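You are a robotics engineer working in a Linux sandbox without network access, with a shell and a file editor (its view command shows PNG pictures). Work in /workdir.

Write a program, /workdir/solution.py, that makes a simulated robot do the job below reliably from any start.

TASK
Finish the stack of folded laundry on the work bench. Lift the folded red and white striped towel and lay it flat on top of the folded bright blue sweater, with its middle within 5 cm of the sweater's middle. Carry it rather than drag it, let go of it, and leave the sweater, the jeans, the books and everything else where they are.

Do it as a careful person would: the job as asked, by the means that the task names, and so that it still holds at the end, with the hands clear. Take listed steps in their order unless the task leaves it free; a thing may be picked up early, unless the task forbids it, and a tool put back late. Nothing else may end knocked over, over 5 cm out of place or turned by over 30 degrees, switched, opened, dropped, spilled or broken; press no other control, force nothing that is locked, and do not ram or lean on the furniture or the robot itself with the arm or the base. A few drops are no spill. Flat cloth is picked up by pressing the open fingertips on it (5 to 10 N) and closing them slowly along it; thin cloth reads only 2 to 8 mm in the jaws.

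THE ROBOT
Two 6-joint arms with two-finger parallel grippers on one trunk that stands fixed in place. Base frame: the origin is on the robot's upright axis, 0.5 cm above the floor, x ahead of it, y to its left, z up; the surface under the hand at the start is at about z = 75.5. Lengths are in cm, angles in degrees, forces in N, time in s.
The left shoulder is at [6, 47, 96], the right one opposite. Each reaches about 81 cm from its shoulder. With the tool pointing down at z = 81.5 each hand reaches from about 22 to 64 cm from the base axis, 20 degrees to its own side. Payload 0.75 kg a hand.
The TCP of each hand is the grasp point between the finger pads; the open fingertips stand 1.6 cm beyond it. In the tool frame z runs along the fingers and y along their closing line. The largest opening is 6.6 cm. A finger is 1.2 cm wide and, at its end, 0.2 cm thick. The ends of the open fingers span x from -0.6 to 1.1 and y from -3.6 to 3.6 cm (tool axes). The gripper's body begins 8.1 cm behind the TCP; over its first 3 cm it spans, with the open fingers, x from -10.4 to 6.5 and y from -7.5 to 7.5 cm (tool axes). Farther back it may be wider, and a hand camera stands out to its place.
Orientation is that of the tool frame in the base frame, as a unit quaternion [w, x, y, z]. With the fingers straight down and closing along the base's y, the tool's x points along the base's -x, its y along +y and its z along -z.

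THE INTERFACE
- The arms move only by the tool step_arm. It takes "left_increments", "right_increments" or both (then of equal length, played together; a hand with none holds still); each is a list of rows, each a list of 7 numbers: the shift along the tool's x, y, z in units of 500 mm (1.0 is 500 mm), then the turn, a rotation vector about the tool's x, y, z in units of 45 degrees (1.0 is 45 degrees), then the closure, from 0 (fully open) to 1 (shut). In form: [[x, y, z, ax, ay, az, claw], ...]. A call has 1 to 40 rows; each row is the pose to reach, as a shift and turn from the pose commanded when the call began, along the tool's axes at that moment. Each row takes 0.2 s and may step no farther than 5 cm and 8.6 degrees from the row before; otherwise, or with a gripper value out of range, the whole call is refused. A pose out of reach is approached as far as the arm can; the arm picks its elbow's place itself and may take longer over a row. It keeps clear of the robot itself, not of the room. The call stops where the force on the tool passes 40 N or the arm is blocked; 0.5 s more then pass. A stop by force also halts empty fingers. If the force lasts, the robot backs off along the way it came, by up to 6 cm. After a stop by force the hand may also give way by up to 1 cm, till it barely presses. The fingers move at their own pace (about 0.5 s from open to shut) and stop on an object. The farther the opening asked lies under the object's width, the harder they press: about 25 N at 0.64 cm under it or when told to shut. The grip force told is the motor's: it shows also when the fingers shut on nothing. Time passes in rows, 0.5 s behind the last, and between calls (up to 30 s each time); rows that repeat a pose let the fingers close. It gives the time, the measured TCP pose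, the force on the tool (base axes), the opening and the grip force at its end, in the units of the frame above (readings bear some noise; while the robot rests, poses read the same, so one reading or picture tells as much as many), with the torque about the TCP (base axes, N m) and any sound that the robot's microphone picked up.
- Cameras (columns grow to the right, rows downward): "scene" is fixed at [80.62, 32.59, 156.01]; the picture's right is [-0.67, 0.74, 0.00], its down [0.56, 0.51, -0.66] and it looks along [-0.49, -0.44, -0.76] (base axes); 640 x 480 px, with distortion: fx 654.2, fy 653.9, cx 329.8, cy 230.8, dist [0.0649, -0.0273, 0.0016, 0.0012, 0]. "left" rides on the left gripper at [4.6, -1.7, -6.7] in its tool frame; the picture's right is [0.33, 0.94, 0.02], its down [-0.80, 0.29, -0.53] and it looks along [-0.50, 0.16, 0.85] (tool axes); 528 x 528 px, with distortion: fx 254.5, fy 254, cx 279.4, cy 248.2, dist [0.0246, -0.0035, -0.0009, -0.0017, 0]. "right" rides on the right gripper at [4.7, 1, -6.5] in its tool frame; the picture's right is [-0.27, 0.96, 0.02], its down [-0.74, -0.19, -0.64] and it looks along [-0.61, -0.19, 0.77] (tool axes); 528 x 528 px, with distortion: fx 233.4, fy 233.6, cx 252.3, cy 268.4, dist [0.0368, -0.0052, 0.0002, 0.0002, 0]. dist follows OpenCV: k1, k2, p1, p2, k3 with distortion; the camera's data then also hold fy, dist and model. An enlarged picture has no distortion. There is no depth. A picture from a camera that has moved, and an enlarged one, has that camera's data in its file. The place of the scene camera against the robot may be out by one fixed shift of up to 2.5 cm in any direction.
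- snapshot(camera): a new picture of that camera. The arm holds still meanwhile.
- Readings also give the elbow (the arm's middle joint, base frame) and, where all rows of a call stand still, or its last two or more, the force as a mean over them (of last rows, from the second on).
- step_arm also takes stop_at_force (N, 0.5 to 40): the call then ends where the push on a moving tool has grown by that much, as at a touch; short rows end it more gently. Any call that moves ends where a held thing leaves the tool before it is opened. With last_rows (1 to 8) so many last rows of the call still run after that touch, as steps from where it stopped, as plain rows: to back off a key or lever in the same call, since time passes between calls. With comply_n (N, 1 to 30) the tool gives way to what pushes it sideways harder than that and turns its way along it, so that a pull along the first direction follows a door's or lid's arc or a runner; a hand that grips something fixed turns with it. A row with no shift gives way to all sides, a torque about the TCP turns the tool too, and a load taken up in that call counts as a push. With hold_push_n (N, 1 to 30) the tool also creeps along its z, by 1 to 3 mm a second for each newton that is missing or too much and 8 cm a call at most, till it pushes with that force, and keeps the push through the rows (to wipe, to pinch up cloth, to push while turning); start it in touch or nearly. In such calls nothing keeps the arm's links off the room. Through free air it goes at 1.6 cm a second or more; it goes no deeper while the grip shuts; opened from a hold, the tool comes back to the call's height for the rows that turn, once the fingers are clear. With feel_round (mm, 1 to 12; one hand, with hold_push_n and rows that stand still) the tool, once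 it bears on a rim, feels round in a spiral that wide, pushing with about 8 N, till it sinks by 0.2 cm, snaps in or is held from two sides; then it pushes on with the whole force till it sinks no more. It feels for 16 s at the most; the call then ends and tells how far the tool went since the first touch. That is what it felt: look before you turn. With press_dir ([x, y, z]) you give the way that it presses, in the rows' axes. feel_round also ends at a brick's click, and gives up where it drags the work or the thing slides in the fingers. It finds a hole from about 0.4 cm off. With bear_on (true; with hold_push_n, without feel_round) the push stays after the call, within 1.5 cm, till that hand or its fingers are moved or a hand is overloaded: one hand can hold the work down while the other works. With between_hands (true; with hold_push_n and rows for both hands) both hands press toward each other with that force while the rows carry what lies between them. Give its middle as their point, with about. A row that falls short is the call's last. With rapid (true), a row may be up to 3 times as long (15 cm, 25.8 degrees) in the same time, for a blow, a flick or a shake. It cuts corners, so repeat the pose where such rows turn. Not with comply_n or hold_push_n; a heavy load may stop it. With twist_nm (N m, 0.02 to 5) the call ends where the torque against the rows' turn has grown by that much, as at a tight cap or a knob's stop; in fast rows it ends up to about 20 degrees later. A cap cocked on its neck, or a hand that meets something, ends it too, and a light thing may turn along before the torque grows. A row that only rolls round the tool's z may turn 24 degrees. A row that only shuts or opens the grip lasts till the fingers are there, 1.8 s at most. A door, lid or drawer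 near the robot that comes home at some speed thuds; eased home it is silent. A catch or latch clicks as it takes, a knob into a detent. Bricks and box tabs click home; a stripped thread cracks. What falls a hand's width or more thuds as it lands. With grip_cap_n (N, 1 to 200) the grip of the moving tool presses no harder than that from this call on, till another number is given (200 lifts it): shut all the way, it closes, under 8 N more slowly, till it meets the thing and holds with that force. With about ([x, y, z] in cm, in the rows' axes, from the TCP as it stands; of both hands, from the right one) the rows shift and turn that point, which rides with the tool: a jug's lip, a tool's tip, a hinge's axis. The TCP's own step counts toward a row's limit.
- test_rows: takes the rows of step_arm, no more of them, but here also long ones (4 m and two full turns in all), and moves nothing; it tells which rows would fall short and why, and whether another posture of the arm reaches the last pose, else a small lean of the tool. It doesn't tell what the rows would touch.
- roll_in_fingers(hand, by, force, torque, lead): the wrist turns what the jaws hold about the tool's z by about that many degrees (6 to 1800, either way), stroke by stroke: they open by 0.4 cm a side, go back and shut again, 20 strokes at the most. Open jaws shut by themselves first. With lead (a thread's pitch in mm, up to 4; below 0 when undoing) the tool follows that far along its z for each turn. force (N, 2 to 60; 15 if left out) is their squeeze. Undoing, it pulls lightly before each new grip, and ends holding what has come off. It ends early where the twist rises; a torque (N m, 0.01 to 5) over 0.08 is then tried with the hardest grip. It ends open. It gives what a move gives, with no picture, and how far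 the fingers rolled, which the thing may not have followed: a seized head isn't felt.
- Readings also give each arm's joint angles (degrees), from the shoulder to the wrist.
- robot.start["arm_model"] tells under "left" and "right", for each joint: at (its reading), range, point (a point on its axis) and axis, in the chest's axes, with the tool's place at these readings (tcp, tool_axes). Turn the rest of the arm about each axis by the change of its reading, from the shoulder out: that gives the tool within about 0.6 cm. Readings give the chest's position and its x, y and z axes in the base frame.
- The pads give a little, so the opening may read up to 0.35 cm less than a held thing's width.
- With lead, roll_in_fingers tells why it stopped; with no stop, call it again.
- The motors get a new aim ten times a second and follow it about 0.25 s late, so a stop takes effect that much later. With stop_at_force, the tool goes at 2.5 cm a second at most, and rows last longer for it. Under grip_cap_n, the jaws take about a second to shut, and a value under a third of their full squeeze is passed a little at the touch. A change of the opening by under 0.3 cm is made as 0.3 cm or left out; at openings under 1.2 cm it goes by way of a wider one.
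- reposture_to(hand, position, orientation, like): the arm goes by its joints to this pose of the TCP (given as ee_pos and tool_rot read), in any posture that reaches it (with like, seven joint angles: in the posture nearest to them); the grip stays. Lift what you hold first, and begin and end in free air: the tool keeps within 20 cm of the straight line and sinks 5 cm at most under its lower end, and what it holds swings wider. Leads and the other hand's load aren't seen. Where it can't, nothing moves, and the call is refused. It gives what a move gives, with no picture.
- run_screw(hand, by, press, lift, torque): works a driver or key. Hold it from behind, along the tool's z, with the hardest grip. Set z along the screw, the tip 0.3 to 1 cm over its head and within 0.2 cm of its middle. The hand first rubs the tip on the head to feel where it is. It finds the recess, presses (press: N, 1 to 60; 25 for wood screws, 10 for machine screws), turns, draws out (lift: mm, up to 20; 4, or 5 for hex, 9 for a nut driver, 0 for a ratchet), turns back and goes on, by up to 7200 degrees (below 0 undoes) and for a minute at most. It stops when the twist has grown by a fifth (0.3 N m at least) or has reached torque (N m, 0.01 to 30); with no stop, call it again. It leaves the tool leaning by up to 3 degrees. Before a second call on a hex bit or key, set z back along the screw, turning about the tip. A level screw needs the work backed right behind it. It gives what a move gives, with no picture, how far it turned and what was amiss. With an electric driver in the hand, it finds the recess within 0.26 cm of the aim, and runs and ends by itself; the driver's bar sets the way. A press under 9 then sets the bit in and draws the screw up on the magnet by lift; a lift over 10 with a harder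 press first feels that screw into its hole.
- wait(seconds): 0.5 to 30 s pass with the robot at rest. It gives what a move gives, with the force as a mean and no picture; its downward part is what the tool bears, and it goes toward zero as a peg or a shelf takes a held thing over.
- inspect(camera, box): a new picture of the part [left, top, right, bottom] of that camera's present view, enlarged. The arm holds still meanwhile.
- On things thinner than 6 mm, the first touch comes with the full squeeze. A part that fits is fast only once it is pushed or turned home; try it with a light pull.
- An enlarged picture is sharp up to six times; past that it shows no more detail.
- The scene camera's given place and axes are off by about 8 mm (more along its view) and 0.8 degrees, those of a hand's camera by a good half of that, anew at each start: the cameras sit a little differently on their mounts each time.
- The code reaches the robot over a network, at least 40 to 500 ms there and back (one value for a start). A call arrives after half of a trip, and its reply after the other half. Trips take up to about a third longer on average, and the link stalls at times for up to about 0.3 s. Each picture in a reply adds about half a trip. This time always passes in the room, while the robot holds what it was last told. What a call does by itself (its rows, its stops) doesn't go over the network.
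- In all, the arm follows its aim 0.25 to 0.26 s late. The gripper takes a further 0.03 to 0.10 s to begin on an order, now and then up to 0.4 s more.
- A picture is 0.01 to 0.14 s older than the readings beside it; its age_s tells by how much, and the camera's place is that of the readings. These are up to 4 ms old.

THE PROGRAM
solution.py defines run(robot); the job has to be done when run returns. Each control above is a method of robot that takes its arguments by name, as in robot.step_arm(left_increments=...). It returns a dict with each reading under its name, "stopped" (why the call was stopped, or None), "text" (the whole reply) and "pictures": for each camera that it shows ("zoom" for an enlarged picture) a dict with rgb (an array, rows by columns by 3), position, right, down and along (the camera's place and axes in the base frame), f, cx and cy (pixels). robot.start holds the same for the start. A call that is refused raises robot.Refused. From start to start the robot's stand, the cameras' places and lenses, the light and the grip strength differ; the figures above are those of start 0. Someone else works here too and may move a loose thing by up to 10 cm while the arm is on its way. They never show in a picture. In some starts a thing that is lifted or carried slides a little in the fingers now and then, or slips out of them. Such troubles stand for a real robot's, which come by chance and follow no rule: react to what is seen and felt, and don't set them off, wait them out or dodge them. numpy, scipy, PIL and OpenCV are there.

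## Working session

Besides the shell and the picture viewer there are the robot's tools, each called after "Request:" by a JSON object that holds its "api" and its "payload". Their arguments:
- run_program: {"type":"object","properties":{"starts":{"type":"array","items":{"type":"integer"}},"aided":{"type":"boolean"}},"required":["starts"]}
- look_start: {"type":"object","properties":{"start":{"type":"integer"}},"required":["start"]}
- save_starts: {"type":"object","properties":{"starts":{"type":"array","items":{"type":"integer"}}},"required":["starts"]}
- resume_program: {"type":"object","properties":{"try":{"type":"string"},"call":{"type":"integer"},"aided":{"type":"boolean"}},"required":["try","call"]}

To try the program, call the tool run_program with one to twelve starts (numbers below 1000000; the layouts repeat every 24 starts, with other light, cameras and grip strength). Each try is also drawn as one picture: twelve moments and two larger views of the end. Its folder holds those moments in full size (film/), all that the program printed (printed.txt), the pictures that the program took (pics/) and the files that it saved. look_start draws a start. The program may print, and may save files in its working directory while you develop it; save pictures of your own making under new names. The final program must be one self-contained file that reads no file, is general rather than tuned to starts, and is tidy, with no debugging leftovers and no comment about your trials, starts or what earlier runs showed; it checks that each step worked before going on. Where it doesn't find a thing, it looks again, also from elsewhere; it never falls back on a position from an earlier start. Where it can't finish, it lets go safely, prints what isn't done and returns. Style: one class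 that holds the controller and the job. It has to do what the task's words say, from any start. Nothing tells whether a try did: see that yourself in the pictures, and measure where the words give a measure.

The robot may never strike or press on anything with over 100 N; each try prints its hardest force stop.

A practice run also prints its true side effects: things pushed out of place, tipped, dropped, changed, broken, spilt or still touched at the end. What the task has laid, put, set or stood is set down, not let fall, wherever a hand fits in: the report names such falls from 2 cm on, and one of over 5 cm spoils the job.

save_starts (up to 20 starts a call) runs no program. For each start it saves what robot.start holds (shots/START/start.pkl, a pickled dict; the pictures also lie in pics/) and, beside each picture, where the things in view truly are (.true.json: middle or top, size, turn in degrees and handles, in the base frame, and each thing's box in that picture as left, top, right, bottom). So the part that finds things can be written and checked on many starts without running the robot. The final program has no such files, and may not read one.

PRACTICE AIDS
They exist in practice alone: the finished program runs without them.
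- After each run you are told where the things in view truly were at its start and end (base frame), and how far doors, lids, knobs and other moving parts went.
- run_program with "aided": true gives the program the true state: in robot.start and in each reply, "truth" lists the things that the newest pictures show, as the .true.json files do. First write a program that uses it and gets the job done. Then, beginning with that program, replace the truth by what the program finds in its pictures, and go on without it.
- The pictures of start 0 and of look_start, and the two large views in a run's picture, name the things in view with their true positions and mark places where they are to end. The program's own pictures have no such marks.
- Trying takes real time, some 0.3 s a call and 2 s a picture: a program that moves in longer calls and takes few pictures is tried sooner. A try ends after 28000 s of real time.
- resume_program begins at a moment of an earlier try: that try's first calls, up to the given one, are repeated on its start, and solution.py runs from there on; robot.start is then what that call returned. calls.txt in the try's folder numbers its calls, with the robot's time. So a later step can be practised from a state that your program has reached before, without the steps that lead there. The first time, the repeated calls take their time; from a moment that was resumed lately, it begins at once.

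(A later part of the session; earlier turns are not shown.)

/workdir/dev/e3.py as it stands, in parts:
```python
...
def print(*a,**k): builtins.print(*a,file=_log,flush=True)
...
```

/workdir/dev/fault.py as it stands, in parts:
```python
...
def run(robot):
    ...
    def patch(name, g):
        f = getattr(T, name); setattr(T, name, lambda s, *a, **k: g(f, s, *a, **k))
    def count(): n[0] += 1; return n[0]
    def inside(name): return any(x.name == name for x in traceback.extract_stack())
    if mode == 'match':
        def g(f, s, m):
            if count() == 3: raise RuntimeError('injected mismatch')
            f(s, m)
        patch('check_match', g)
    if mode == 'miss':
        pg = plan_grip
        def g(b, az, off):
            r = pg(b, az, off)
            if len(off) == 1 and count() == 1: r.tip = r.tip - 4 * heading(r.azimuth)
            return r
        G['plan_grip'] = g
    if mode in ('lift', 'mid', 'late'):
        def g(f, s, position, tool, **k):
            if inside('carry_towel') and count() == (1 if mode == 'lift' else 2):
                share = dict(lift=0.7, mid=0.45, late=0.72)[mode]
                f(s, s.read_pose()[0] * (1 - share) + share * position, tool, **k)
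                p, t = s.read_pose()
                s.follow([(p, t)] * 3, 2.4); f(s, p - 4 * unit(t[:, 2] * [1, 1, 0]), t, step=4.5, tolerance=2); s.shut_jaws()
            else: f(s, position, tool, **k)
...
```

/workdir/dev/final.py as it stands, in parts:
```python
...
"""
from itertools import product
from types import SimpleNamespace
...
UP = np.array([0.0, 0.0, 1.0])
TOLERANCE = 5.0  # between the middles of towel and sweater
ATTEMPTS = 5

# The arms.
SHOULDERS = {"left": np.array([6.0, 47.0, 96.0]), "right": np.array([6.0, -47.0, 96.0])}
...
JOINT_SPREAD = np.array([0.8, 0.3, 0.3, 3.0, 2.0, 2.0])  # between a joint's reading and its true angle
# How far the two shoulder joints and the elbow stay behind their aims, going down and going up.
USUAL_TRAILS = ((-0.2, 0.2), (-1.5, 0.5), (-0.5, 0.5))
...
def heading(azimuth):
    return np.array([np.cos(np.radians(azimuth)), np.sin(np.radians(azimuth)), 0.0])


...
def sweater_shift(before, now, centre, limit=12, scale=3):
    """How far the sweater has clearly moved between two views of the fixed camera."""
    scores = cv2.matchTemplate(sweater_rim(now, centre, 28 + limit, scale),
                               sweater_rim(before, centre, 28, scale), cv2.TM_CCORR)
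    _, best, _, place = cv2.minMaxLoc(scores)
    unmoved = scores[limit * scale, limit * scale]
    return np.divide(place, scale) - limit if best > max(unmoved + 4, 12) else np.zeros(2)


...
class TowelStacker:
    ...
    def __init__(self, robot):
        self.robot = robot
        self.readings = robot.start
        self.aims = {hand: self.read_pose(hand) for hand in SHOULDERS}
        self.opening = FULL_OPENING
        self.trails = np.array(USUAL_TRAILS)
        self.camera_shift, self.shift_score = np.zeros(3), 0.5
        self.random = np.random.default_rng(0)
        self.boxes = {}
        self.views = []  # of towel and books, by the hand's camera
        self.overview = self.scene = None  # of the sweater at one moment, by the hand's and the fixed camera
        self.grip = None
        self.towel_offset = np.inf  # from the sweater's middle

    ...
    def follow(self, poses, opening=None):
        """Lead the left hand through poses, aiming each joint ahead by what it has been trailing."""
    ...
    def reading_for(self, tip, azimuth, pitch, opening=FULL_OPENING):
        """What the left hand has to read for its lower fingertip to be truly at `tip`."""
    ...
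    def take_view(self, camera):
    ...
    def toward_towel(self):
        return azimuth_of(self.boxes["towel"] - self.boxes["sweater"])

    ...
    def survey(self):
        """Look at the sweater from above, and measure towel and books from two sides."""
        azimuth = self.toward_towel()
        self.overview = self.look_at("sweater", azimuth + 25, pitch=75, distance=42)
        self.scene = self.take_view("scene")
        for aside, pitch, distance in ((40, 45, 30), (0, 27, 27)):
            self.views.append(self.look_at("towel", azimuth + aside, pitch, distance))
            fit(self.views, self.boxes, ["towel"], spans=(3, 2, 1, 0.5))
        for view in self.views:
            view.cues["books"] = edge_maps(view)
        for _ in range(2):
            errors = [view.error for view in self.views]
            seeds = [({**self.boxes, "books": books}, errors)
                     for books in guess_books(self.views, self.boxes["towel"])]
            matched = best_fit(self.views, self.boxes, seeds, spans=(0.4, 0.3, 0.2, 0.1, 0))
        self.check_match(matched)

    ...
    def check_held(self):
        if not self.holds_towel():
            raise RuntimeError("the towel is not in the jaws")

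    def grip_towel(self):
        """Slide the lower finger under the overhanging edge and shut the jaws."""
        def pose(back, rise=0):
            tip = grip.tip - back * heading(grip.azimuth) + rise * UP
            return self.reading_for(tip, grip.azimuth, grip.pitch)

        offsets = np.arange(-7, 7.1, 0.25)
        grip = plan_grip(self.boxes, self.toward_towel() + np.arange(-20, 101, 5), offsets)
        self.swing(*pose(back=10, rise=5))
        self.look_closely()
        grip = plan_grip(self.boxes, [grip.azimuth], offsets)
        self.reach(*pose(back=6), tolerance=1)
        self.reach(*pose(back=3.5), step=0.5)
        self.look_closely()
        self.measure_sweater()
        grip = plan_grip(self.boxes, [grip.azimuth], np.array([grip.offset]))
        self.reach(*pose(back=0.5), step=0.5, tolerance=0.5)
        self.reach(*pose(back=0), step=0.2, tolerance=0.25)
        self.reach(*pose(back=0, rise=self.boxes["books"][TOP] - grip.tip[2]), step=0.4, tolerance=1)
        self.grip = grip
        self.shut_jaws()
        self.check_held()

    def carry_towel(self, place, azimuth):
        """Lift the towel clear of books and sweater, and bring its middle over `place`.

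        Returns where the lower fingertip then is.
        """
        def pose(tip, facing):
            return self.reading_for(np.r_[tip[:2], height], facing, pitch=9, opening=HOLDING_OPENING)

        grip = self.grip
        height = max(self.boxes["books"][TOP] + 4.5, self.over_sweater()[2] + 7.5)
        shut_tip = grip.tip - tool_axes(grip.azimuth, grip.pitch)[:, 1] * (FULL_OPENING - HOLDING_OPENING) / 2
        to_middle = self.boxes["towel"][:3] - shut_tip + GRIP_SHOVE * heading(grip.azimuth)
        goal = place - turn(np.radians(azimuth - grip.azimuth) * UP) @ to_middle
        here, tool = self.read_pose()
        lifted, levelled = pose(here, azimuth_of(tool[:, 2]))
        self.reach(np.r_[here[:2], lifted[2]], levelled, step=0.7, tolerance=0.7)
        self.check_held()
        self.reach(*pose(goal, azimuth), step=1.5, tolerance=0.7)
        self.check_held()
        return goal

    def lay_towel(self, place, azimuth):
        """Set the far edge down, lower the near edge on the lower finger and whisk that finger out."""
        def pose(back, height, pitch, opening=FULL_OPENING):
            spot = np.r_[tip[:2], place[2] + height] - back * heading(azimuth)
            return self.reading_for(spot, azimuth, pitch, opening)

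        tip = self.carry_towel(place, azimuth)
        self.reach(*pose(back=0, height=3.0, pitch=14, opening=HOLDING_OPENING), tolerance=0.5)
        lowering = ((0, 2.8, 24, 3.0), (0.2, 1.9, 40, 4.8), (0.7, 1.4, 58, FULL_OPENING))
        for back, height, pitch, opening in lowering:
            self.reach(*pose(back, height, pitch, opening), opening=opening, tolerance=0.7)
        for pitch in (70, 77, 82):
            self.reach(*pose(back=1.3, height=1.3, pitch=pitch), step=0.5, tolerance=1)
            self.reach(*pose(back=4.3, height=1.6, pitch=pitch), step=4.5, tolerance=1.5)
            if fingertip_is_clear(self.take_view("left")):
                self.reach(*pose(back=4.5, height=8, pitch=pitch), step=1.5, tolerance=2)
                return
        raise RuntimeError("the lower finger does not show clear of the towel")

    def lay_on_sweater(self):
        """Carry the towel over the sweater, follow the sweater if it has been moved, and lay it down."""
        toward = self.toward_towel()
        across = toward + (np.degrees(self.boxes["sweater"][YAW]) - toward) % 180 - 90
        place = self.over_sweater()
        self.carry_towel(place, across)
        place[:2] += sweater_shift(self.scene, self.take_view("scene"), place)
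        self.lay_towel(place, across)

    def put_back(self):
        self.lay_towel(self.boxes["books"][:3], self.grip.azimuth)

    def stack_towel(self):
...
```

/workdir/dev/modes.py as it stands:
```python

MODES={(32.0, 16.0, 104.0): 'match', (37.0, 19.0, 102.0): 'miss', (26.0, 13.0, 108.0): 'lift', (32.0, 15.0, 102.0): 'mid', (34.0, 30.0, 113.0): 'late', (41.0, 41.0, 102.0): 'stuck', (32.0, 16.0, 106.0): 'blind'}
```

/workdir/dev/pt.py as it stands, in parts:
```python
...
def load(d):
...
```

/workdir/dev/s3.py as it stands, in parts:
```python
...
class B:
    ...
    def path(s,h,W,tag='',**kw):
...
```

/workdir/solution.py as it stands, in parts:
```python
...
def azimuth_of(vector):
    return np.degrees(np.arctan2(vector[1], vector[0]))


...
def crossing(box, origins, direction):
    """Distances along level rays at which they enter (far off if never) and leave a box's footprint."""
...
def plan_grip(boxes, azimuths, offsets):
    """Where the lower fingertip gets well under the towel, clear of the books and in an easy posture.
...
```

```bash
cd /workdir && python - <<'E'
s=open('dev/final.py').read()
s=s.replace("""        Returns where the lower fingertip then is.
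""","""        Returns the spot under the lower fingertip, on the level of `place`.
""")
s=s.replace("""        self.check_held()
        return goal

    def lay_towel(self, place, azimuth):""","""        self.check_held()
        return np.r_[goal[:2], place[2]]

    def lay_towel(self, spot, azimuth):""")
s=s.replace("""            spot = np.r_[tip[:2], place[2] + height] - back * heading(azimuth)
            return self.reading_for(spot, azimuth, pitch, opening)

        tip = self.carry_towel(place, azimuth)
""","""            return self.reading_for(spot - back * heading(azimuth) + height * UP, azimuth, pitch, opening)

""")
s=s.replace("""        self.carry_towel(place, across)
        place[:2] += sweater_shift(self.scene, self.take_view("scene"), place)
        self.lay_towel(place, across)

    def put_back(self):
        self.lay_towel(self.boxes["books"][:3], self.grip.azimuth)
""","""        spot = self.carry_towel(place, across)
        shift = sweater_shift(self.scene, self.take_view("scene"), place)
        if shift.any():
            spot = self.carry_towel(place + np.r_[shift, 0], across)
        self.lay_towel(spot, across)

    def put_back(self):
        spot = self.carry_towel(self.boxes["books"][:3], self.grip.azimuth)
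        self.lay_towel(spot, self.grip.azimuth)
""")
open('dev/final.py','w').write(s)
E
cp dev/final.py solution.py; ls shots/0 shots/0/pics; python - <<'E'
import json,glob,numpy as np
np.set_printoptions(precision=1,suppress=True,linewidth=200,legacy='1.25')
for k in range(24):
    T=[]
    for f in glob.glob(f'/workdir/shots/{k}/pics/*.true.json'):
        j=json.load(open(f)); T+= j if isinstance(j,list) else j.get('things',j.get('truth'))
    g=lambda n:[t for t in T if t['name']==n]
    t,s=g('folded tea towel')[0],g('folded sweater')[0]
    b=max([b for b in g('book') if np.linalg.norm(np.subtract(b['centre'],t['centre']))<15],key=lambda b:b['centre'][2])
    print(k,t['centre'][:2],t['size'][:2],'off',np.subtract(t['centre'],b['centre'])[:2],'rel',(t['yaw']-b['yaw']+45)%90-45,'byaw',(b['yaw']-s['yaw'])%180-90,'sw',s['yaw'],s['size'],b['size'])
E
```

```text
shots/0:
pics
start.pkl

shots/0/pics:
000_left.json
000_left.png
000_left.true.json
000_right.json
000_right.png
000_right.true.json
000_scene.json
000_scene.png
000_scene.true.json
0 [51.7, -17.1] [16.0, 16.6] off [0.7 0.5] rel 6.0 byaw -10.0 sw -92.0 [29.1, 36.1, 5.7] [18.2, 12.8, 3.0]
1 [49.6, -8.6] [15.5, 16.1] off [-1.1 -0.1] rel -45.0 byaw 0.0 sw -88.0 [29.1, 36.1, 5.7] [18.2, 12.8, 3.0]
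2 [50.9, -7.0] [15.3, 15.8] off [0.7 0.2] rel 10.0 byaw -10.0 sw -89.0 [29.1, 36.1, 5.7] [18.2, 12.8, 3.0]
3 [46.1, -8.0] [16.4, 17.0] off [0.4 0.4] rel 11.0 byaw 0.0 sw -89.0 [29.1, 36.1, 5.7] [18.2, 12.8, 3.0]
4 [44.3, -12.3] [15.3, 15.9] off [1.4 0. ] rel -15.0 byaw 9.0 sw -90.0 [29.1, 36.1, 5.7] [18.2, 12.8, 3.0]
5 [50.3, -1.4] [16.5, 17.1] off [0.1 1.5] rel -1.0 byaw -10.0 sw -86.0 [29.1, 36.1, 5.7] [18.2, 12.8, 3.0]
6 [50.9, 8.1] [17.1, 17.7] off [-0.3 -1. ] rel -11.0 byaw 8.0 sw -85.0 [29.1, 36.1, 5.7] [18.2, 12.8, 3.0]
7 [54.7, -22.9] [14.9, 15.5] off [0.8 0.4] rel 22.0 byaw 1.0 sw -84.0 [29.1, 36.1, 5.7] [18.2, 12.8, 3.0]
8 [50.5, -20.0] [15.9, 16.5] off [0. 0.] rel 0.0 byaw -6.0 sw -84.0 [29.1, 36.1, 5.7] [18.2, 12.8, 3.0]
9 [44.4, -11.5] [15.1, 15.7] off [-1.  -0.9] rel 10.0 byaw 13.0 sw -87.0 [29.1, 36.1, 5.7] [18.2, 12.8, 3.0]
10 [47.9, -4.3] [17.0, 17.6] off [-0.5  1.1] rel 6.0 byaw 2.0 sw -83.0 [29.1, 36.1, 5.7] [18.2, 12.8, 3.0]
11 [46.4, -19.7] [16.9, 17.5] off [-0.7  1. ] rel 0.0 byaw -1.0 sw -96.0 [29.1, 36.1, 5.7] [18.2, 12.8, 3.0]Traceback (most recent call last):
  File "<stdin>", line 9, in <module>
ValueError: max() iterable argument is empty
```

```bash
cd /workdir && cat > dev/mc.py <<'E'
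import json,glob,numpy as np,sys
sys.path.insert(0,'.')
from solution import *
np.set_printoptions(precision=1,suppress=True,linewidth=200,legacy='1.25')
L=[]
for k in range(24):
    T=[]
    for f in glob.glob(f'/workdir/shots/{k}/pics/*.true.json')+glob.glob(f'/workdir/shots/{k+24}/pics/*.true.json'):
        j=json.load(open(f)); T+= j if isinstance(j,list) else j.get('things',j.get('truth'))
    g=lambda n:[t for t in T if t['name']==n]
    t,s=g('folded tea towel')[0],g('folded sweater')[0]
    B=[b for b in g('book') if np.linalg.norm(np.subtract(b['centre'],t['centre']))<15]
    if not B: continue
    b=max(B,key=lambda b:b['centre'][2]); L.append((k,t,s,b))
def depth(t,b,toward):
    try: g=plan_grip(dict(towel=t,books=b),toward+np.arange(-20,101,5),np.arange(-7,7.1,.25))
    except RuntimeError: return -9,None
    f,s=heading(g.azimuth),heading(g.azimuth+90)
    return -max(crossing(t,(g.tip+q*s)[None],f)[0][0] for q in(-.7,0,.7)),g
for k,t,s,b in L:
    T=np.r_[t['centre'][:2],b['centre'][2]+2.65,np.radians(t['yaw']),np.array(t['size'][:2])-0.8,1]; B=np.r_[b['centre'][:2],b['centre'][2]+1.5,np.radians(b['yaw']),18.2,12.8,12]
    d,g=depth(T,B,azimuth_of(np.subtract(t['centre'],s['centre'])))
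    if k>11 or d<1: print(k,t['size'][0],'off',np.subtract(t['centre'],b['centre'])[:2],'rel',(t['yaw']-b['yaw']+45)%90-45,'depth',round(d,2),round(g.azimuth),g.offset)
r=np.random.default_rng(1); D=[]
for i in range(1000):
    k,t,s,b=L[r.integers(len(L))]
    by=np.radians(s['yaw']+90+r.uniform(-15,15)); z=r.uniform(14.8,17.2)
    B=np.r_[np.add(b['centre'][:2],r.uniform(-1,1,2)),b['centre'][2]+1.5,by,18.2,12.8,12]
    T=np.r_[B[:2]+r.uniform(-1.5,1.5,2),B[2]+1.15,r.uniform(0,6.28),z-.8,z-.2,1]
    d,g=depth(T,B,azimuth_of(T[:2]-s['centre'][:2])); D.append((d,g.azimuth-s['yaw'] if g else 0,k))
D=np.array(D); print('share below',{x:np.mean(D[:,0]<x) for x in (-1,0,.25,.5,1)}); print('az pct',np.percentile(D[:,1],[0,5,50,90,95,99,100])); print(D[D[:,0]<-1,2])
E
python dev/mc.py
```

```text
7 14.9 off [0.8 0.4] rel 22.0 depth 0.79 -62 1.75
8 15.9 off [0. 0.] rel 0.0 depth 0.67 -73 0.0
9 15.1 off [-1.  -0.9] rel 10.0 depth 0.8 -95 1.75
13 14.8 off [0. 0.] rel 0.0 depth 0.44 -91 0.0
14 15.1 off [-0.1  1.3] rel 40.0 depth 1.5 -69 0.0
15 17.1 off [-1.2  0.6] rel 25.0 depth 1.5 -86 0.0
16 15.7 off [-0.1 -1. ] rel -7.0 depth 0.57 -89 -3.25
17 16.9 off [0.2 0.7] rel -16.0 depth 1.5 -96 0.0
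18 16.8 off [-0.3  0.8] rel 11.0 depth 1.5 -99 0.0
19 15.4 off [-0.5  1.2] rel -8.0 depth 1.5 -98 0.0
20 15.4 off [0.3 0.5] rel -22.0 depth 1.5 -96 0.0
22 15.8 off [-0.5  0.1] rel -21.0 depth 1.5 -80 0.0
23 15.1 off [ 0.  -1.3] rel 8.0 depth 0.27 -81 4.75
share below {-1: 0.003, 0: 0.013, 0.25: 0.028, 0.5: 0.05, 1: 0.11}
az pct [-23.7 -15.6   2.1  18.3  20.8  26.1 100.2]
[ 5. 16.  0.]
```

```bash
cd /workdir && python - <<'E'
s=open('dev/final.py').read()
def rep(a,b):
    global s
    assert s.count(a)==1,a
    s=s.replace(a,b)
rep("from itertools import product","from itertools import cycle, product")
rep("stay behind their aims, going down and going up.","stay behind their aims, as their angles fall and rise.")
rep("ATTEMPTS = 5\n","ATTEMPTS = 5\nSURVEY_TURNS = (0, 12, -8)  # so that each new survey looks from elsewhere\n")
rep("        self.boxes = {}\n","        self.survey_turns = cycle(SURVEY_TURNS)\n        self.boxes = {}\n")
rep("        azimuth = self.toward_towel()\n","        azimuth = self.toward_towel() + next(self.survey_turns)\n")
rep("""    _, best, _, place = cv2.minMaxLoc(scores)
    unmoved = scores[limit * scale, limit * scale]
    return np.divide(place, scale) - limit if best > max(unmoved + 4, 12) else np.zeros(2)
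""","""    _, best, _, pixel = cv2.minMaxLoc(scores)
    unmoved = scores[limit * scale, limit * scale]
    return np.r_[np.divide(pixel, scale) - limit, 0] if best > max(unmoved + 4, 12) else np.zeros(3)
""")
rep("place + np.r_[shift, 0]","place + shift")
open('dev/final.py','w').write(s)
f=open('dev/fault.py').read()
f=f.replace("if count() == 3: raise RuntimeError('injected mismatch')\n            f(s, m)","f(s, m)\n            if count() <= 2: raise RuntimeError('injected mismatch')")
f=f.replace("        patch('check_match', g)\n","""        patch('check_match', g)
        ss = sweater_shift
        def h(a, b, c): b.eye = b.pivot = b.eye + [3, -3, 0]; return ss(a, b, c)
        G['sweater_shift'] = h
""")
f=f.replace("s.follow([(p, t)] * 3, 2.4)","s.follow([(p, t)] * 3, 4.2)")
open('dev/fault.py','w').write(f)
E
cat dev/final.py dev/wrap.py dev/fault.py dev/modes.py > solution.py && python -c "import solution"; awk 'length>110' dev/final.py
```

```text
(no output)
```

Request:
{"api": "run_program", "payload": {"starts": [1,3], "aided": true}}

```text
start 1: the program ran to its end; ended at 96 s after 69 calls; force stops 0; side effects: none; picture: runs/028_start1/film.png
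truly, at the start (base frame, cm): folded tea towel middle [49.6, -8.6, 88.1], turned 47.0 degrees; folded sweater middle [49.6, 18.5, 81.3], turned -88.0 degrees; folded jeans middle [49.8, 14.5, 76.9], turned -88.0 degrees; bandage roll middle [54.2, -96.5, 89.4], turned -86.0 degrees; crease spray bottle middle [59.2, -90.4, 96.1], turned -102.0 degrees; book middle [50.7, -8.5, 85.8], turned -178.0 degrees; book middle [50.7, -8.5, 82.8], turned 2.0 degrees; eject key middle [63.4, -67.4, 89.8], slid to -0.0 (shut 0.0, open 0.8); sanitiser spray bottle middle [59.6, -97.3, 96.0], turned -108.0 degrees; book middle [50.7, -8.5, 79.8], turned -178.0 degrees; book middle [50.7, -8.5, 76.8], turned 2.0 degrees; recipe card middle [36.2, -42.1, 75.4], turned -73.0 degrees; radio cassette player middle [70.5, -75.1, 98.3], turned -88.0 degrees; anti-static spray can middle [63.1, -101.4, 90.3], turned -67.0 degrees
truly, at the end (base frame, cm): folded tea towel middle [52.8, 14.1, 85.1], turned 27.0 degrees; folded sweater middle [49.7, 18.6, 81.2], turned -88.0 degrees; bandage roll middle [54.2, -96.5, 89.4], turned -86.0 degrees; crease spray bottle middle [59.2, -90.4, 96.1], turned -102.0 degrees; eject key middle [63.4, -67.4, 89.8], slid to -0.0 (shut 0.0, open 0.8); sanitiser spray bottle middle [59.6, -97.3, 96.0], turned -108.0 degrees; recipe card middle [36.2, -42.1, 75.4], turned -73.0 degrees; folded jeans middle [49.8, 14.5, 76.9], turned -88.0 degrees; radio cassette player middle [70.5, -75.1, 98.3], turned -88.0 degrees; anti-static spray can middle [63.1, -101.4, 90.3], turned -67.0 degrees
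truly, parts that move: eject key slides from 0 (shut) to 8 (open) mm: -0 at the start, -0 to -0 on the way, -0 at the end; radio rewind key slides from 0 (shut) to 2 (open) mm: -0 at the start, -0 to -0 on the way, -0 at the end; radio volume dial turns from 0 (shut) to 270 (open) degrees: 0 at the start, 0 to 0 on the way, 0 at the end; radio play key slides from 0 (shut) to 2 (open) mm: -0 at the start, -0 to -0 on the way, -0 at the end; cassette tray slides from 0 (shut) to 86 (open) mm: 0.3 at the start, 0.3 to 0.3 on the way, 0.3 at the end; disc player play key slides from 0 (shut) to 2 (open) mm: -0 at the start, -0 to -0 on the way, -0 at the end
FAULT match
Setback: injected mismatch.
Setback: injected mismatch.
Not done: the towel lies 5.4 cm from the sweater's middle.

start 3: the program ran to its end; ended at 84 s after 46 calls; force stops 0; side effects: none; picture: runs/028_start3/film.png
truly, at the start (base frame, cm): folded tea towel middle [46.1, -8.0, 89.7], turned -78.0 degrees; folded sweater middle [45.4, 18.6, 82.9], turned -89.0 degrees; book middle [45.7, -8.4, 87.4], turned -179.0 degrees; book middle [45.7, -8.4, 84.4], turned 1.0 degrees; book middle [45.7, -8.4, 81.4], turned -179.0 degrees; book middle [45.7, -8.4, 78.4], turned 1.0 degrees; recipe card middle [27.7, -37.9, 77.1], turned -90.0 degrees; cassette middle [55.9, -26.0, 77.4], turned -70.0 degrees; folded jeans middle [45.4, 14.6, 78.5], turned -89.0 degrees; recipe card middle [42.8, -37.2, 77.1], turned -126.0 degrees; right bench drawer middle [42.7, -15.9, 65.4], slid to 0.0 (shut 0.0, open 32.0); disc player play key middle [66.4, -30.6, 81.0], slid to -0.0 (shut 0.0, open 0.2); disc player skip key middle [66.5, -33.5, 81.0], slid to -0.0 (shut 0.0, open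 0.2); disc player open catch middle [69.0, -31.1, 81.7], slid to -0.0 (shut 0.0, open 0.6)
truly, at the end (base frame, cm): folded tea towel middle [45.5, 17.4, 86.5], turned -63.0 degrees; folded sweater middle [45.4, 18.6, 82.9], turned -89.0 degrees; recipe card middle [27.7, -37.9, 77.1], turned -90.0 degrees; recipe card middle [42.8, -37.2, 77.1], turned -126.0 degrees; book middle [45.7, -8.3, 87.4], turned -179.0 degrees; book middle [45.7, -8.3, 84.4], turned 1.0 degrees; book middle [45.7, -8.4, 81.4], turned -179.0 degrees; book middle [45.7, -8.4, 78.4], turned 1.0 degrees; folded jeans middle [45.4, 14.6, 78.5], turned -89.0 degrees; cassette middle [55.9, -26.0, 77.4], turned -70.0 degrees; right bench drawer middle [42.7, -15.9, 65.4], slid to 0.0 (shut 0.0, open 32.0); cassette middle [53.1, -45.3, 77.4], turned -81.0 degrees
truly, parts that move: right bench drawer slides from 0 (shut) to 320 (open) mm: 0 at the start, 0 to 0 on the way, 0 at the end; disc player play key slides from 0 (shut) to 2 (open) mm: -0 at the start, -0 to -0 on the way, -0 at the end; disc player skip key slides from 0 (shut) to 2 (open) mm: -0 at the start, -0 to -0 on the way, -0 at the end; disc player open catch slides from 0 (shut) to 6 (open) mm: -0 at the start, -0 to -0 on the way, -0 at the end
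FAULT lift
Done: the towel lies 1.8 cm from the sweater's middle.
```

```bash
cd /workdir && grep 'BOXES\|MATCH' runs/028_start1/log.txt | cut -c1-260; grep -A30 SHIFT runs/028_start1/log.txt | sed 's#attempt/stack_towel/lay_on_sweater/##' | cut -c1-120
```

```text
MATCH [((0, 'towel'), 37, 48), ((0, 'books'), 56, 68), ((1, 'towel'), 32, 48), ((1, 'books'), 67, 86)]
MATCH [((0, 'towel'), 36, 48), ((0, 'books'), 56, 68), ((1, 'towel'), 32, 48), ((1, 'books'), 68, 86), ((2, 'towel'), 33, 45), ((2, 'books'), 87, 101)]
MATCH [((0, 'towel'), 36, 48), ((0, 'books'), 56, 68), ((1, 'towel'), 32, 48), ((1, 'books'), 68, 86), ((2, 'towel'), 33, 45), ((2, 'books'), 87, 101), ((3, 'towel'), 29, 40), ((3, 'books'), 46, 61)]
BOXES {'towel': array([50.56, -7.23, 88.48,  2.41, 15.2 , 15.01,  1.  ]), 'sweater': array([49.69, 19.66, 77.67,  0.06, 32.  , 26.  ,  6.  ]), 'books': array([51.72, -7.07, 87.33,  0.06, 18.25, 12.82, 11.96])}
SHIFT [ 3. -3.  0.]
71.7 carry_towel/reach [51.2, 28.03, 93.83] F [ 16.   2. -10.] w 1.13 
TRUE lay [49.7, 17.5, 91.6] 31.0 8
   miss [ 0.21  0.19 -0.21] lag [0.01 0.07 1.21] 0.8
73.4 carry_towel/reach [54.47, 25.41, 93.68] F [-17.   1.   5.] w 1.13 
TRUE lay [52.5, 14.9, 91.3] 28.0 8
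   miss [-0.09 -0.02  0.03] lag [ 0.14  0.02 -0.17] 0.5
CARRY [49.69 19.66 77.67  0.06 32.   26.    6.  ]
75.6 lay_towel/reach [54.59, 25.25, 89.99] F [-17.   4.   9.] w 1.13 
76.7 lay_towel/reach [54.64, 25.41, 89.76] F [-6.  4. 12.] w 1.09 
77.7 lay_towel/reach [54.65, 25.43, 89.71] F [-4.  8. 13.] w 1.09 
78.8 lay_towel/reach [54.65, 25.42, 89.67] F [-1.  7. 12.] w 1.09 
TRUE lay [52.7, 15.2, 86.7] 28.0 12
   miss [-0.22 -0.18 -0.41] lag [-0.7  -0.61 -1.49] 1.0
80.8 lay_towel/reach [53.99, 23.79, 90.44] F [-2.  1. -8.] w 2.96 
81.9 lay_towel/reach [54.28, 24.39, 90.44] F [14. -2. -8.] w 2.96 
TRUE lay [52.6, 14.4, 86.8] 30.0 14
   miss [ 0.03  0.05 -0.17] lag [0.2  0.35 1.41] 0.6
84.3 lay_towel/reach [53.98, 22.87, 90.41] F [ 3.  0. -8.] w 4.76 
TRUE lay [52.5, 14.0, 86.5] 29.0 10
   miss [ 0.07  0.23 -0.2 ] lag [0.38 0.07 1.85] 0.7
86.9 lay_towel/reach [53.72, 21.71, 89.31] F [-20.   6.   0.] w 6.59 
TRUE lay [52.6, 14.1, 85.5] 28.0 3
   miss [-0.05 -0.16  0.47] lag [ 0.09 -0.2  -0.24] 0.7
89.0 lay_towel/reach [53.51, 21.03, 89.19] F [-18.   7.   1.] w 6.59 
TRUE lay [52.8, 14.1, 85.1] 27.0 1
   miss [-0.14  0.31 -0.19] lag [ 0.04 -0.06 -0.33] 0.7
90.5 lay_towel/reach [53.32, 24.43, 89.37] F [22. -7. -2.] w 6.59 
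TRUE lay [52.8, 14.1, 85.1] 27.0 1
   miss [-0.05 -0.09 -0.08] lag [0.07 0.17 1.46] 0.4
CLEAR True
```

```bash
cd /workdir && sed -i 's/pitch=14, opening=HOLDING_OPENING), tolerance=0.5)/pitch=14, opening=HOLDING_OPENING), tolerance=1)/' dev/final.py && cp dev/final.py solution.py && python -c "import solution" && grep -n "pitch=14" solution.py && grep -n -i "trial\|debug\|truth\|open(\|pickle\|earlier run" solution.py
```

```text
822:        self.reach(*pose(back=0, height=3.0, pitch=14, opening=HOLDING_OPENING), tolerance=1)
```

Request:
{"api": "run_program", "payload": {"starts": [1037]}}

```text
start 1037: the program ran to its end; ended at 55 s after 33 calls; force stops 0; side effects: none; picture: runs/029_start1037/film.png
truly, at the start (base frame, cm): folded tea towel middle [50.3, -1.4, 89.7], turned -97.0 degrees; folded sweater middle [48.5, 26.0, 82.8], turned -86.0 degrees; fabric mist bottle middle [53.3, -67.3, 120.0], turned -96.0 degrees; folded jeans middle [48.7, 22.0, 78.4], turned -86.0 degrees; spray trigger middle [60.3, -78.4, 107.4], turned to -0.0 degrees (shut 0.0, open 20.0); spray head middle [60.6, -82.2, 100.2], turned -100.0 degrees; crease spray bottle middle [60.4, -82.7, 97.7], turned -100.0 degrees; spray trigger middle [53.0, -70.6, 128.5], turned to -0.0 degrees (shut 0.0, open 20.0); bandage roll middle [55.5, -88.9, 90.9], turned -84.0 degrees; spray head middle [53.2, -68.2, 122.3], turned -96.0 degrees; spray head middle [61.6, -88.8, 100.3], turned -106.0 degrees; sanitiser spray bottle middle [60.9, -89.6, 97.5], turned -106.0 degrees; spray trigger middle [63.3, -87.4, 107.0], turned to -0.0 degrees (shut 0.0, open 20.0); metal button middle [55.1, -96.4, 89.0], turned -86.0 degrees; book middle [50.2, -2.9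, 87.4], turned 174.0 degrees; book middle [50.2, -2.9, 84.4], turned -6.0 degrees
truly, at the end (base frame, cm): folded tea towel middle [48.0, 25.6, 86.5], turned -84.0 degrees; folded sweater middle [48.5, 26.0, 82.8], turned -86.0 degrees; fabric mist bottle middle [53.3, -67.3, 120.0], turned -96.0 degrees; spray trigger middle [60.3, -78.4, 107.4], turned to -0.0 degrees (shut 0.0, open 20.0); spray head middle [60.6, -82.2, 100.2], turned -100.0 degrees; crease spray bottle middle [60.4, -82.7, 97.7], turned -100.0 degrees; spray trigger middle [53.0, -70.6, 128.5], turned to -0.0 degrees (shut 0.0, open 20.0); bandage roll middle [55.5, -88.9, 90.9], turned -84.0 degrees; spray head middle [53.2, -68.2, 122.3], turned -96.0 degrees; spray head middle [61.6, -88.8, 100.3], turned -106.0 degrees; sanitiser spray bottle middle [60.9, -89.6, 97.5], turned -106.0 degrees; spray trigger middle [63.3, -87.4, 107.0], turned to -0.0 degrees (shut 0.0, open 20.0); metal button middle [55.1, -96.4, 89.0], turned -86.0 degrees; radio cassette player middle [71.4, -67.2, 99.8], turned -86.0 degrees; anti-static spray can middle [64.5, -93.6, 91.8], turned -66.0 degrees; folded jeans middle [48.7, 22.0, 78.4], turned -86.0 degrees
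truly, parts that move: spray trigger turns from 0 (shut) to 20 (open) degrees: -0 at the start, -0 to -0 on the way, -0 at the end; spray trigger turns from 0 (shut) to 20 (open) degrees: -0 at the start, -0 to -0 on the way, -0 at the end; spray trigger turns from 0 (shut) to 20 (open) degrees: -0 at the start, -0 to -0 on the way, -0 at the end
Done: the towel lies 0.6 cm from the sweater's middle.
```

Request:
{"api": "run_program", "payload": {"starts": [1038,1039,1040,1041,1042,1043,1044,1045,1046]}}

```text
start 1038: the simulator could not run this start; take another

start 1039: the program ran to its end; ended at 53 s after 32 calls; force stops 0; side effects: none; picture: runs/030_start1039/film.png
truly, at the start (base frame, cm): folded tea towel middle [54.7, -22.9, 89.6], turned 119.0 degrees; folded sweater middle [50.8, 5.9, 82.8], turned -84.0 degrees; folded jeans middle [51.2, 2.0, 78.4], turned -84.0 degrees; recipe card middle [40.2, -56.4, 76.9], turned -89.0 degrees; book middle [53.9, -23.3, 87.3], turned -173.0 degrees; book middle [53.9, -23.3, 84.3], turned 7.0 degrees; book middle [53.9, -23.3, 81.3], turned -173.0 degrees; left bench drawer middle [45.2, 32.0, 65.3], slid to 0.0 (shut 0.0, open 32.0); book middle [53.9, -23.3, 78.3], turned 7.0 degrees; recipe card middle [47.7, -46.7, 76.9], turned -64.0 degrees
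truly, at the end (base frame, cm): folded tea towel middle [50.1, 5.8, 86.5], turned 93.0 degrees; folded sweater middle [50.8, 5.9, 82.8], turned -84.0 degrees; recipe card middle [40.2, -56.4, 76.9], turned -89.0 degrees; folded jeans middle [51.2, 2.0, 78.4], turned -84.0 degrees; recipe card middle [47.7, -46.7, 76.9], turned -64.0 degrees
truly, parts that move: left bench drawer slides from 0 (shut) to 320 (open) mm: 0 at the start, 0 to 0 on the way, 0 at the end; right bench drawer slides from 0 (shut) to 320 (open) mm: 0 at the start, 0 to 0 on the way, 0 at the end; eject key slides from 0 (shut) to 8 (open) mm: -0 at the start, -0 to -0 on the way, -0 at the end; disc player play key slides from 0 (shut) to 2 (open) mm: -0 at the start, -0 to -0 on the way, -0 at the end; radio rewind key slides from 0 (shut) to 2 (open) mm: -0 at the start, -0 to -0 on the way, -0 at the end; disc player open catch slides from 0 (shut) to 6 (open) mm: -0 at the start, -0 to -0 on the way, -0 at the end; disc player skip key slides from 0 (shut) to 2 (open) mm: -0 at the start, -0 to -0 on the way, -0 at the end
Done: the towel lies 0.3 cm from the sweater's middle.

start 1040: the program ran to its end; ended at 50 s after 31 calls; force stops 0; side effects: none; picture: runs/030_start1040/film.png
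truly, at the start (base frame, cm): folded tea towel middle [50.5, -20.0, 89.7], turned -90.0 degrees; folded sweater middle [49.5, 9.0, 82.8], turned -84.0 degrees; folded jeans middle [49.9, 5.0, 78.3], turned -84.0 degrees; recipe card middle [40.7, -52.8, 76.9], turned -64.0 degrees; book middle [50.5, -20.0, 87.3], turned -180.0 degrees; book middle [50.5, -20.0, 84.3], turned 0.0 degrees; book middle [50.5, -20.0, 81.3], turned -180.0 degrees; book middle [50.5, -20.0, 78.3], turned 0.0 degrees
truly, at the end (base frame, cm): folded tea towel middle [49.1, 9.0, 86.5], turned -97.0 degrees; folded sweater middle [49.5, 9.0, 82.8], turned -84.0 degrees; recipe card middle [40.7, -52.8, 76.9], turned -64.0 degrees; folded jeans middle [49.9, 5.0, 78.3], turned -84.0 degrees; book middle [50.5, -20.3, 87.3], turned -179.0 degrees
truly, parts that move: right bench drawer slides from 0 (shut) to 320 (open) mm: 0 at the start, 0 to 0 on the way, 0 at the end; disc player play key slides from 0 (shut) to 2 (open) mm: -0 at the start, -0 to -0 on the way, -0 at the end; disc player open catch slides from 0 (shut) to 6 (open) mm: -0 at the start, -0 to -0 on the way, -0 at the end; disc player skip key slides from 0 (shut) to 2 (open) mm: -0 at the start, -0 to -0 on the way, -0 at the end; left bench drawer slides from 0 (shut) to 320 (open) mm: 0 at the start, 0 to 0 on the way, 0 at the end
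Done: the towel lies 0.7 cm from the sweater's middle.

start 1041: the program ran to its end; ended at 57 s after 32 calls; force stops 0; side effects: none; picture: runs/030_start1041/film.png
truly, at the start (base frame, cm): folded tea towel middle [44.4, -11.5, 88.0], turned -154.0 degrees; folded sweater middle [44.4, 18.5, 81.2], turned -87.0 degrees; book middle [45.4, -10.6, 85.7], turned -164.0 degrees; book middle [45.4, -10.6, 82.7], turned 16.0 degrees; book middle [45.4, -10.6, 79.7], turned -164.0 degrees; book middle [45.4, -10.6, 76.7], turned 16.0 degrees; folded jeans middle [44.6, 14.5, 76.8], turned -87.0 degrees; recipe card middle [42.2, -36.0, 75.3], turned -130.0 degrees; cassette middle [55.3, -28.7, 75.7], turned -147.0 degrees; rubber stamp middle [63.3, -5.0, 79.1], turned -42.0 degrees; recipe card middle [30.2, -43.1, 75.3], turned -81.0 degrees
truly, at the end (base frame, cm): folded tea towel middle [44.4, 18.9, 84.9], turned -149.0 degrees; folded sweater middle [44.4, 18.5, 81.2], turned -87.0 degrees; recipe card middle [30.2, -43.1, 75.3], turned -81.0 degrees; book middle [45.4, -10.8, 85.7], turned -164.0 degrees; recipe card middle [42.2, -36.0, 75.3], turned -130.0 degrees; book middle [45.4, -10.6, 82.7], turned 16.0 degrees; book middle [45.4, -10.6, 79.7], turned -164.0 degrees; book middle [45.4, -10.6, 76.7], turned 16.0 degrees; folded jeans middle [44.6, 14.5, 76.8], turned -87.0 degrees; cassette middle [55.3, -28.7, 75.7], turned -147.0 degrees
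truly, parts that move: disc player play key slides from 0 (shut) to 2 (open) mm: -0 at the start, -0 to -0 on the way, -0 at the end; disc player open catch slides from 0 (shut) to 6 (open) mm: -0 at the start, -0 to -0 on the way, -0 at the end; disc player skip key slides from 0 (shut) to 2 (open) mm: -0 at the start, -0 to -0 on the way, -0 at the end
Done: the towel lies 0.3 cm from the sweater's middle.

start 1042: the program ran to its end; ended at 59 s after 35 calls; force stops 0; side effects: none; picture: runs/030_start1042/film.png
truly, at the start (base frame, cm): folded tea towel middle [47.9, -4.3, 88.4], turned -75.0 degrees; folded sweater middle [45.1, 24.3, 81.6], turned -83.0 degrees; spray trigger middle [62.9, -79.2, 106.1], turned to -0.0 degrees (shut 0.0, open 20.0); bandage roll middle [58.7, -90.0, 89.5], turned -81.0 degrees; crease spray bottle middle [63.3, -83.5, 96.4], turned -97.0 degrees; spray head middle [63.4, -83.0, 99.0], turned -97.0 degrees; folded jeans middle [45.6, 20.3, 77.1], turned -83.0 degrees; sanitiser spray bottle middle [64.1, -90.3, 96.2], turned -103.0 degrees; spray head middle [64.8, -89.5, 99.0], turned -103.0 degrees; spray trigger middle [66.5, -88.0, 105.7], turned to -0.0 degrees (shut 0.0, open 20.0); radio cassette player middle [73.3, -67.4, 98.6], turned -83.0 degrees; anti-static spray can middle [68.0, -94.1, 90.6], turned -62.0 degrees
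truly, at the end (base frame, cm): folded tea towel middle [44.8, 22.6, 85.2], turned -68.0 degrees; folded sweater middle [45.1, 24.3, 81.6], turned -83.0 degrees; spray trigger middle [62.9, -79.2, 106.1], turned to -0.0 degrees (shut 0.0, open 20.0); bandage roll middle [58.7, -90.0, 89.5], turned -81.0 degrees; crease spray bottle middle [63.3, -83.5, 96.4], turned -97.0 degrees; spray head middle [63.4, -83.0, 99.0], turned -97.0 degrees; sanitiser spray bottle middle [64.1, -90.3, 96.2], turned -103.0 degrees; spray head middle [64.8, -89.5, 99.0], turned -103.0 degrees; spray trigger middle [66.5, -88.0, 105.7], turned to -0.0 degrees (shut 0.0, open 20.0); folded jeans middle [45.6, 20.3, 77.1], turned -83.0 degrees; radio cassette player middle [73.3, -67.4, 98.6], turned -83.0 degrees; anti-static spray can middle [68.0, -94.1, 90.6], turned -62.0 degrees
truly, parts that move: spray trigger turns from 0 (shut) to 20 (open) degrees: -0 at the start, -0 to -0 on the way, -0 at the end; spray trigger turns from 0 (shut) to 20 (open) degrees: -0 at the start, -0 to -0 on the way, -0 at the end; spray trigger turns from 0 (shut) to 20 (open) degrees: -0 at the start, -0 to -0 on the way, -0 at the end; disc player play key slides from 0 (shut) to 2 (open) mm: -0 at the start, -0 to -0 on the way, -0 at the end; eject key slides from 0 (shut) to 8 (open) mm: -0 at the start, -0 to -0 on the way, -0 at the end
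Done: the towel lies 1.3 cm from the sweater's middle.

start 1043: the program ran to its end; ended at 59 s after 35 calls; force stops 0; side effects: none; picture: runs/030_start1043/film.png
truly, at the start (base frame, cm): folded tea towel middle [46.4, -19.7, 87.8], turned 173.0 degrees; folded sweater middle [50.8, 8.5, 81.0], turned -96.0 degrees; book middle [47.1, -20.7, 85.5], turned 173.0 degrees; book middle [47.1, -20.7, 82.5], turned -7.0 degrees; book middle [47.1, -20.7, 79.5], turned 173.0 degrees; book middle [47.1, -20.7, 76.5], turned -7.0 degrees; folded jeans middle [50.4, 4.5, 76.6], turned -96.0 degrees; cassette middle [55.7, -41.2, 75.5], turned -112.0 degrees; recipe card middle [40.4, -46.9, 75.2], turned -113.0 degrees; recipe card middle [30.4, -46.2, 75.2], turned -99.0 degrees; rubber stamp middle [68.5, -17.7, 78.9], turned -104.0 degrees; disc player play key middle [66.1, -42.9, 79.1], slid to -0.0 (shut 0.0, open 0.2); disc player skip key middle [65.8, -45.7, 79.1], slid to -0.0 (shut 0.0, open 0.2); disc player open catch middle [68.6, -43.6, 79.8], slid to -0.0 (shut 0.0, open 0.6); cassette middle [51.2, -55.9, 75.5], turned -88.0 degrees; disc player lid middle [76.8, -40.4, 80.3], turned to 0.1 degrees (shut 0.0, open 100.0)
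truly, at the end (base frame, cm): folded tea towel middle [51.2, 8.0, 84.7], turned 161.0 degrees; folded sweater middle [50.8, 8.5, 81.0], turned -96.0 degrees; book middle [47.1, -20.7, 85.5], turned 173.0 degrees; recipe card middle [30.4, -46.2, 75.2], turned -99.0 degrees; book middle [47.1, -20.7, 82.5], turned -7.0 degrees; recipe card middle [40.4, -46.9, 75.2], turned -113.0 degrees; book middle [47.1, -20.7, 79.5], turned 173.0 degrees; book middle [47.1, -20.7, 76.5], turned -7.0 degrees; cassette middle [55.7, -41.2, 75.5], turned -112.0 degrees; cassette middle [51.2, -55.9, 75.5], turned -88.0 degrees; right bench drawer middle [44.2, -25.5, 63.5], slid to 0.0 (shut 0.0, open 32.0); folded jeans middle [50.4, 4.5, 76.6], turned -96.0 degrees
truly, parts that move: disc player play key slides from 0 (shut) to 2 (open) mm: -0 at the start, -0 to -0 on the way, -0 at the end; disc player skip key slides from 0 (shut) to 2 (open) mm: -0 at the start, -0 to -0 on the way, -0 at the end; disc player open catch slides from 0 (shut) to 6 (open) mm: -0 at the start, -0 to -0 on the way, -0 at the end; disc player lid turns from 0 (shut) to 100 (open) degrees: 0.1 at the start, 0.1 to 0.1 on the way, 0.1 at the end; right bench drawer slides from 0 (shut) to 320 (open) mm: 0 at the start, 0 to 0 on the way, 0 at the end
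Done: the towel lies 3.8 cm from the sweater's middle.

start 1044: the program ran to its end; ended at 68 s after 33 calls; force stops 0; side effects: none; picture: runs/030_start1044/film.png
truly, at the start (base frame, cm): folded tea towel middle [63.3, 62.2, 88.9], turned -49.0 degrees; folded sweater middle [41.5, 80.1, 82.1], turned -40.0 degrees; folded jeans middle [44.5, 77.5, 77.7], turned -40.0 degrees; handkerchief middle [1.0, 104.7, 76.2], its own corners [[-16.6, 103.1, 76.2], [2.6, 87.4, 76.3], [18.4, 106.4, 76.2], [-0.6, 122.1, 76.4]], 100% lying open
truly, at the end (base frame, cm): folded tea towel middle [40.7, 80.6, 85.7], turned -78.0 degrees; folded sweater middle [41.5, 80.1, 82.1], turned -40.0 degrees; book middle [62.9, 62.2, 86.6], turned -127.0 degrees; folded jeans middle [44.5, 77.5, 77.7], turned -40.0 degrees; book middle [62.8, 62.2, 83.6], turned 52.0 degrees
truly, parts that move: right bench drawer slides from 0 (shut) to 320 (open) mm: 0 at the start, 0 to 0 on the way, 0 at the end; disc player lid turns from 0 (shut) to 100 (open) degrees: 0.1 at the start, 0.1 to 0.1 on the way, 0.1 at the end; left bench drawer slides from 0 (shut) to 320 (open) mm: 0 at the start, 0 to 0 on the way, 0 at the end
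Done: the towel lies 0.7 cm from the sweater's middle.

start 1045: the program ran to its end; ended at 59 s after 35 calls; force stops 0; side effects: none; picture: runs/030_start1045/film.png
truly, at the start (base frame, cm): folded tea towel middle [46.5, -10.2, 88.6], turned -92.0 degrees; folded sweater middle [47.2, 16.7, 81.8], turned -92.0 degrees; crease spray bottle middle [49.3, -92.6, 96.7], turned -106.0 degrees; bandage roll middle [43.8, -98.3, 89.9], turned -90.0 degrees; folded jeans middle [47.1, 12.7, 77.4], turned -92.0 degrees; radio cassette player middle [61.6, -78.1, 98.8], turned -92.0 degrees; anti-static spray can middle [52.5, -103.8, 90.8], turned -71.0 degrees; book middle [46.5, -10.2, 86.4], turned -2.0 degrees; book middle [46.5, -10.2, 83.4], turned -2.0 degrees; book middle [46.5, -10.2, 80.4], turned -2.0 degrees; book middle [66.0, -93.9, 96.3], turned -92.0 degrees; book middle [52.7, -76.4, 64.8], turned -177.0 degrees; book middle [46.5, -10.2, 77.4], turned -2.0 degrees; book middle [65.9, -96.3, 96.4], turned -92.0 degrees
truly, at the end (base frame, cm): folded tea towel middle [46.9, 16.4, 85.5], turned -91.0 degrees; folded sweater middle [47.2, 16.7, 81.8], turned -92.0 degrees; crease spray bottle middle [49.3, -92.6, 96.7], turned -106.0 degrees; bandage roll middle [43.8, -98.3, 89.9], turned -90.0 degrees; sanitiser spray bottle middle [49.1, -99.4, 96.5], turned -112.0 degrees; radio cassette player middle [61.6, -78.1, 98.8], turned -92.0 degrees; anti-static spray can middle [52.5, -103.8, 90.8], turned -71.0 degrees; folded jeans middle [47.1, 12.7, 77.4], turned -92.0 degrees; book middle [46.5, -10.4, 86.4], turned -2.0 degrees; book middle [66.0, -93.9, 96.3], turned -92.0 degrees; book middle [52.7, -76.4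, 64.8], turned -177.0 degrees; book middle [65.9, -96.3, 96.4], turned -92.0 degrees
truly, parts that move: eject key slides from 0 (shut) to 8 (open) mm: -0 at the start, -0 to -0 on the way, -0 at the end; radio rewind key slides from 0 (shut) to 2 (open) mm: -0 at the start, -0 to -0 on the way, -0 at the end; radio volume dial turns from 0 (shut) to 270 (open) degrees: 0 at the start, 0 to 0 on the way, 0 at the end; radio play key slides from 0 (shut) to 2 (open) mm: -0 at the start, -0 to -0 on the way, -0 at the end
Done: the towel lies 0.5 cm from the sweater's middle.

start 1046: the program ran to its end; ended at 54 s after 33 calls; force stops 0; side effects: none; picture: runs/030_start1046/film.png
truly, at the start (base frame, cm): folded tea towel middle [54.2, -5.7, 89.5], turned -134.0 degrees; folded sweater middle [51.6, 19.9, 82.6], turned -84.0 degrees; folded jeans middle [52.0, 15.9, 78.2], turned -84.0 degrees; book middle [54.3, -7.0, 87.1], turned -174.0 degrees; recipe card middle [39.5, -40.0, 76.7], turned -88.0 degrees; book middle [54.3, -7.0, 84.1], turned 6.0 degrees; book middle [54.3, -7.0, 81.1], turned -174.0 degrees; book middle [54.3, -7.0, 78.1], turned 6.0 degrees; recipe card middle [48.5, -36.6, 76.7], turned -84.0 degrees
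truly, at the end (base frame, cm): folded tea towel middle [51.1, 19.6, 86.3], turned -151.0 degrees; folded sweater middle [51.6, 19.9, 82.6], turned -84.0 degrees; recipe card middle [39.5, -40.0, 76.7], turned -88.0 degrees; book middle [54.3, -7.0, 87.1], turned -174.0 degrees; recipe card middle [48.5, -36.6, 76.7], turned -84.0 degrees; folded jeans middle [52.0, 15.9, 78.2], turned -84.0 degrees; book middle [54.3, -7.0, 84.1], turned 6.0 degrees
truly, parts that move: right bench drawer slides from 0 (shut) to 320 (open) mm: 0 at the start, 0 to 0 on the way, 0 at the end; eject key slides from 0 (shut) to 8 (open) mm: -0 at the start, -0 to -0 on the way, -0 at the end; disc player play key slides from 0 (shut) to 2 (open) mm: -0 at the start, -0 to -0 on the way, -0 at the end; disc player open catch slides from 0 (shut) to 6 (open) mm: -0 at the start, -0 to -0 on the way, -0 at the end; disc player skip key slides from 0 (shut) to 2 (open) mm: -0 at the start, -0 to -0 on the way, -0 at the end; disc player lid turns from 0 (shut) to 100 (open) degrees: 0.1 at the start, 0.1 to 0.1 on the way, 0.1 at the end; left bench drawer slides from 0 (shut) to 320 (open) mm: 0 at the start, 0 to 0 on the way, 0 at the end
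Done: the towel lies 1.6 cm from the sweater's middle.
```

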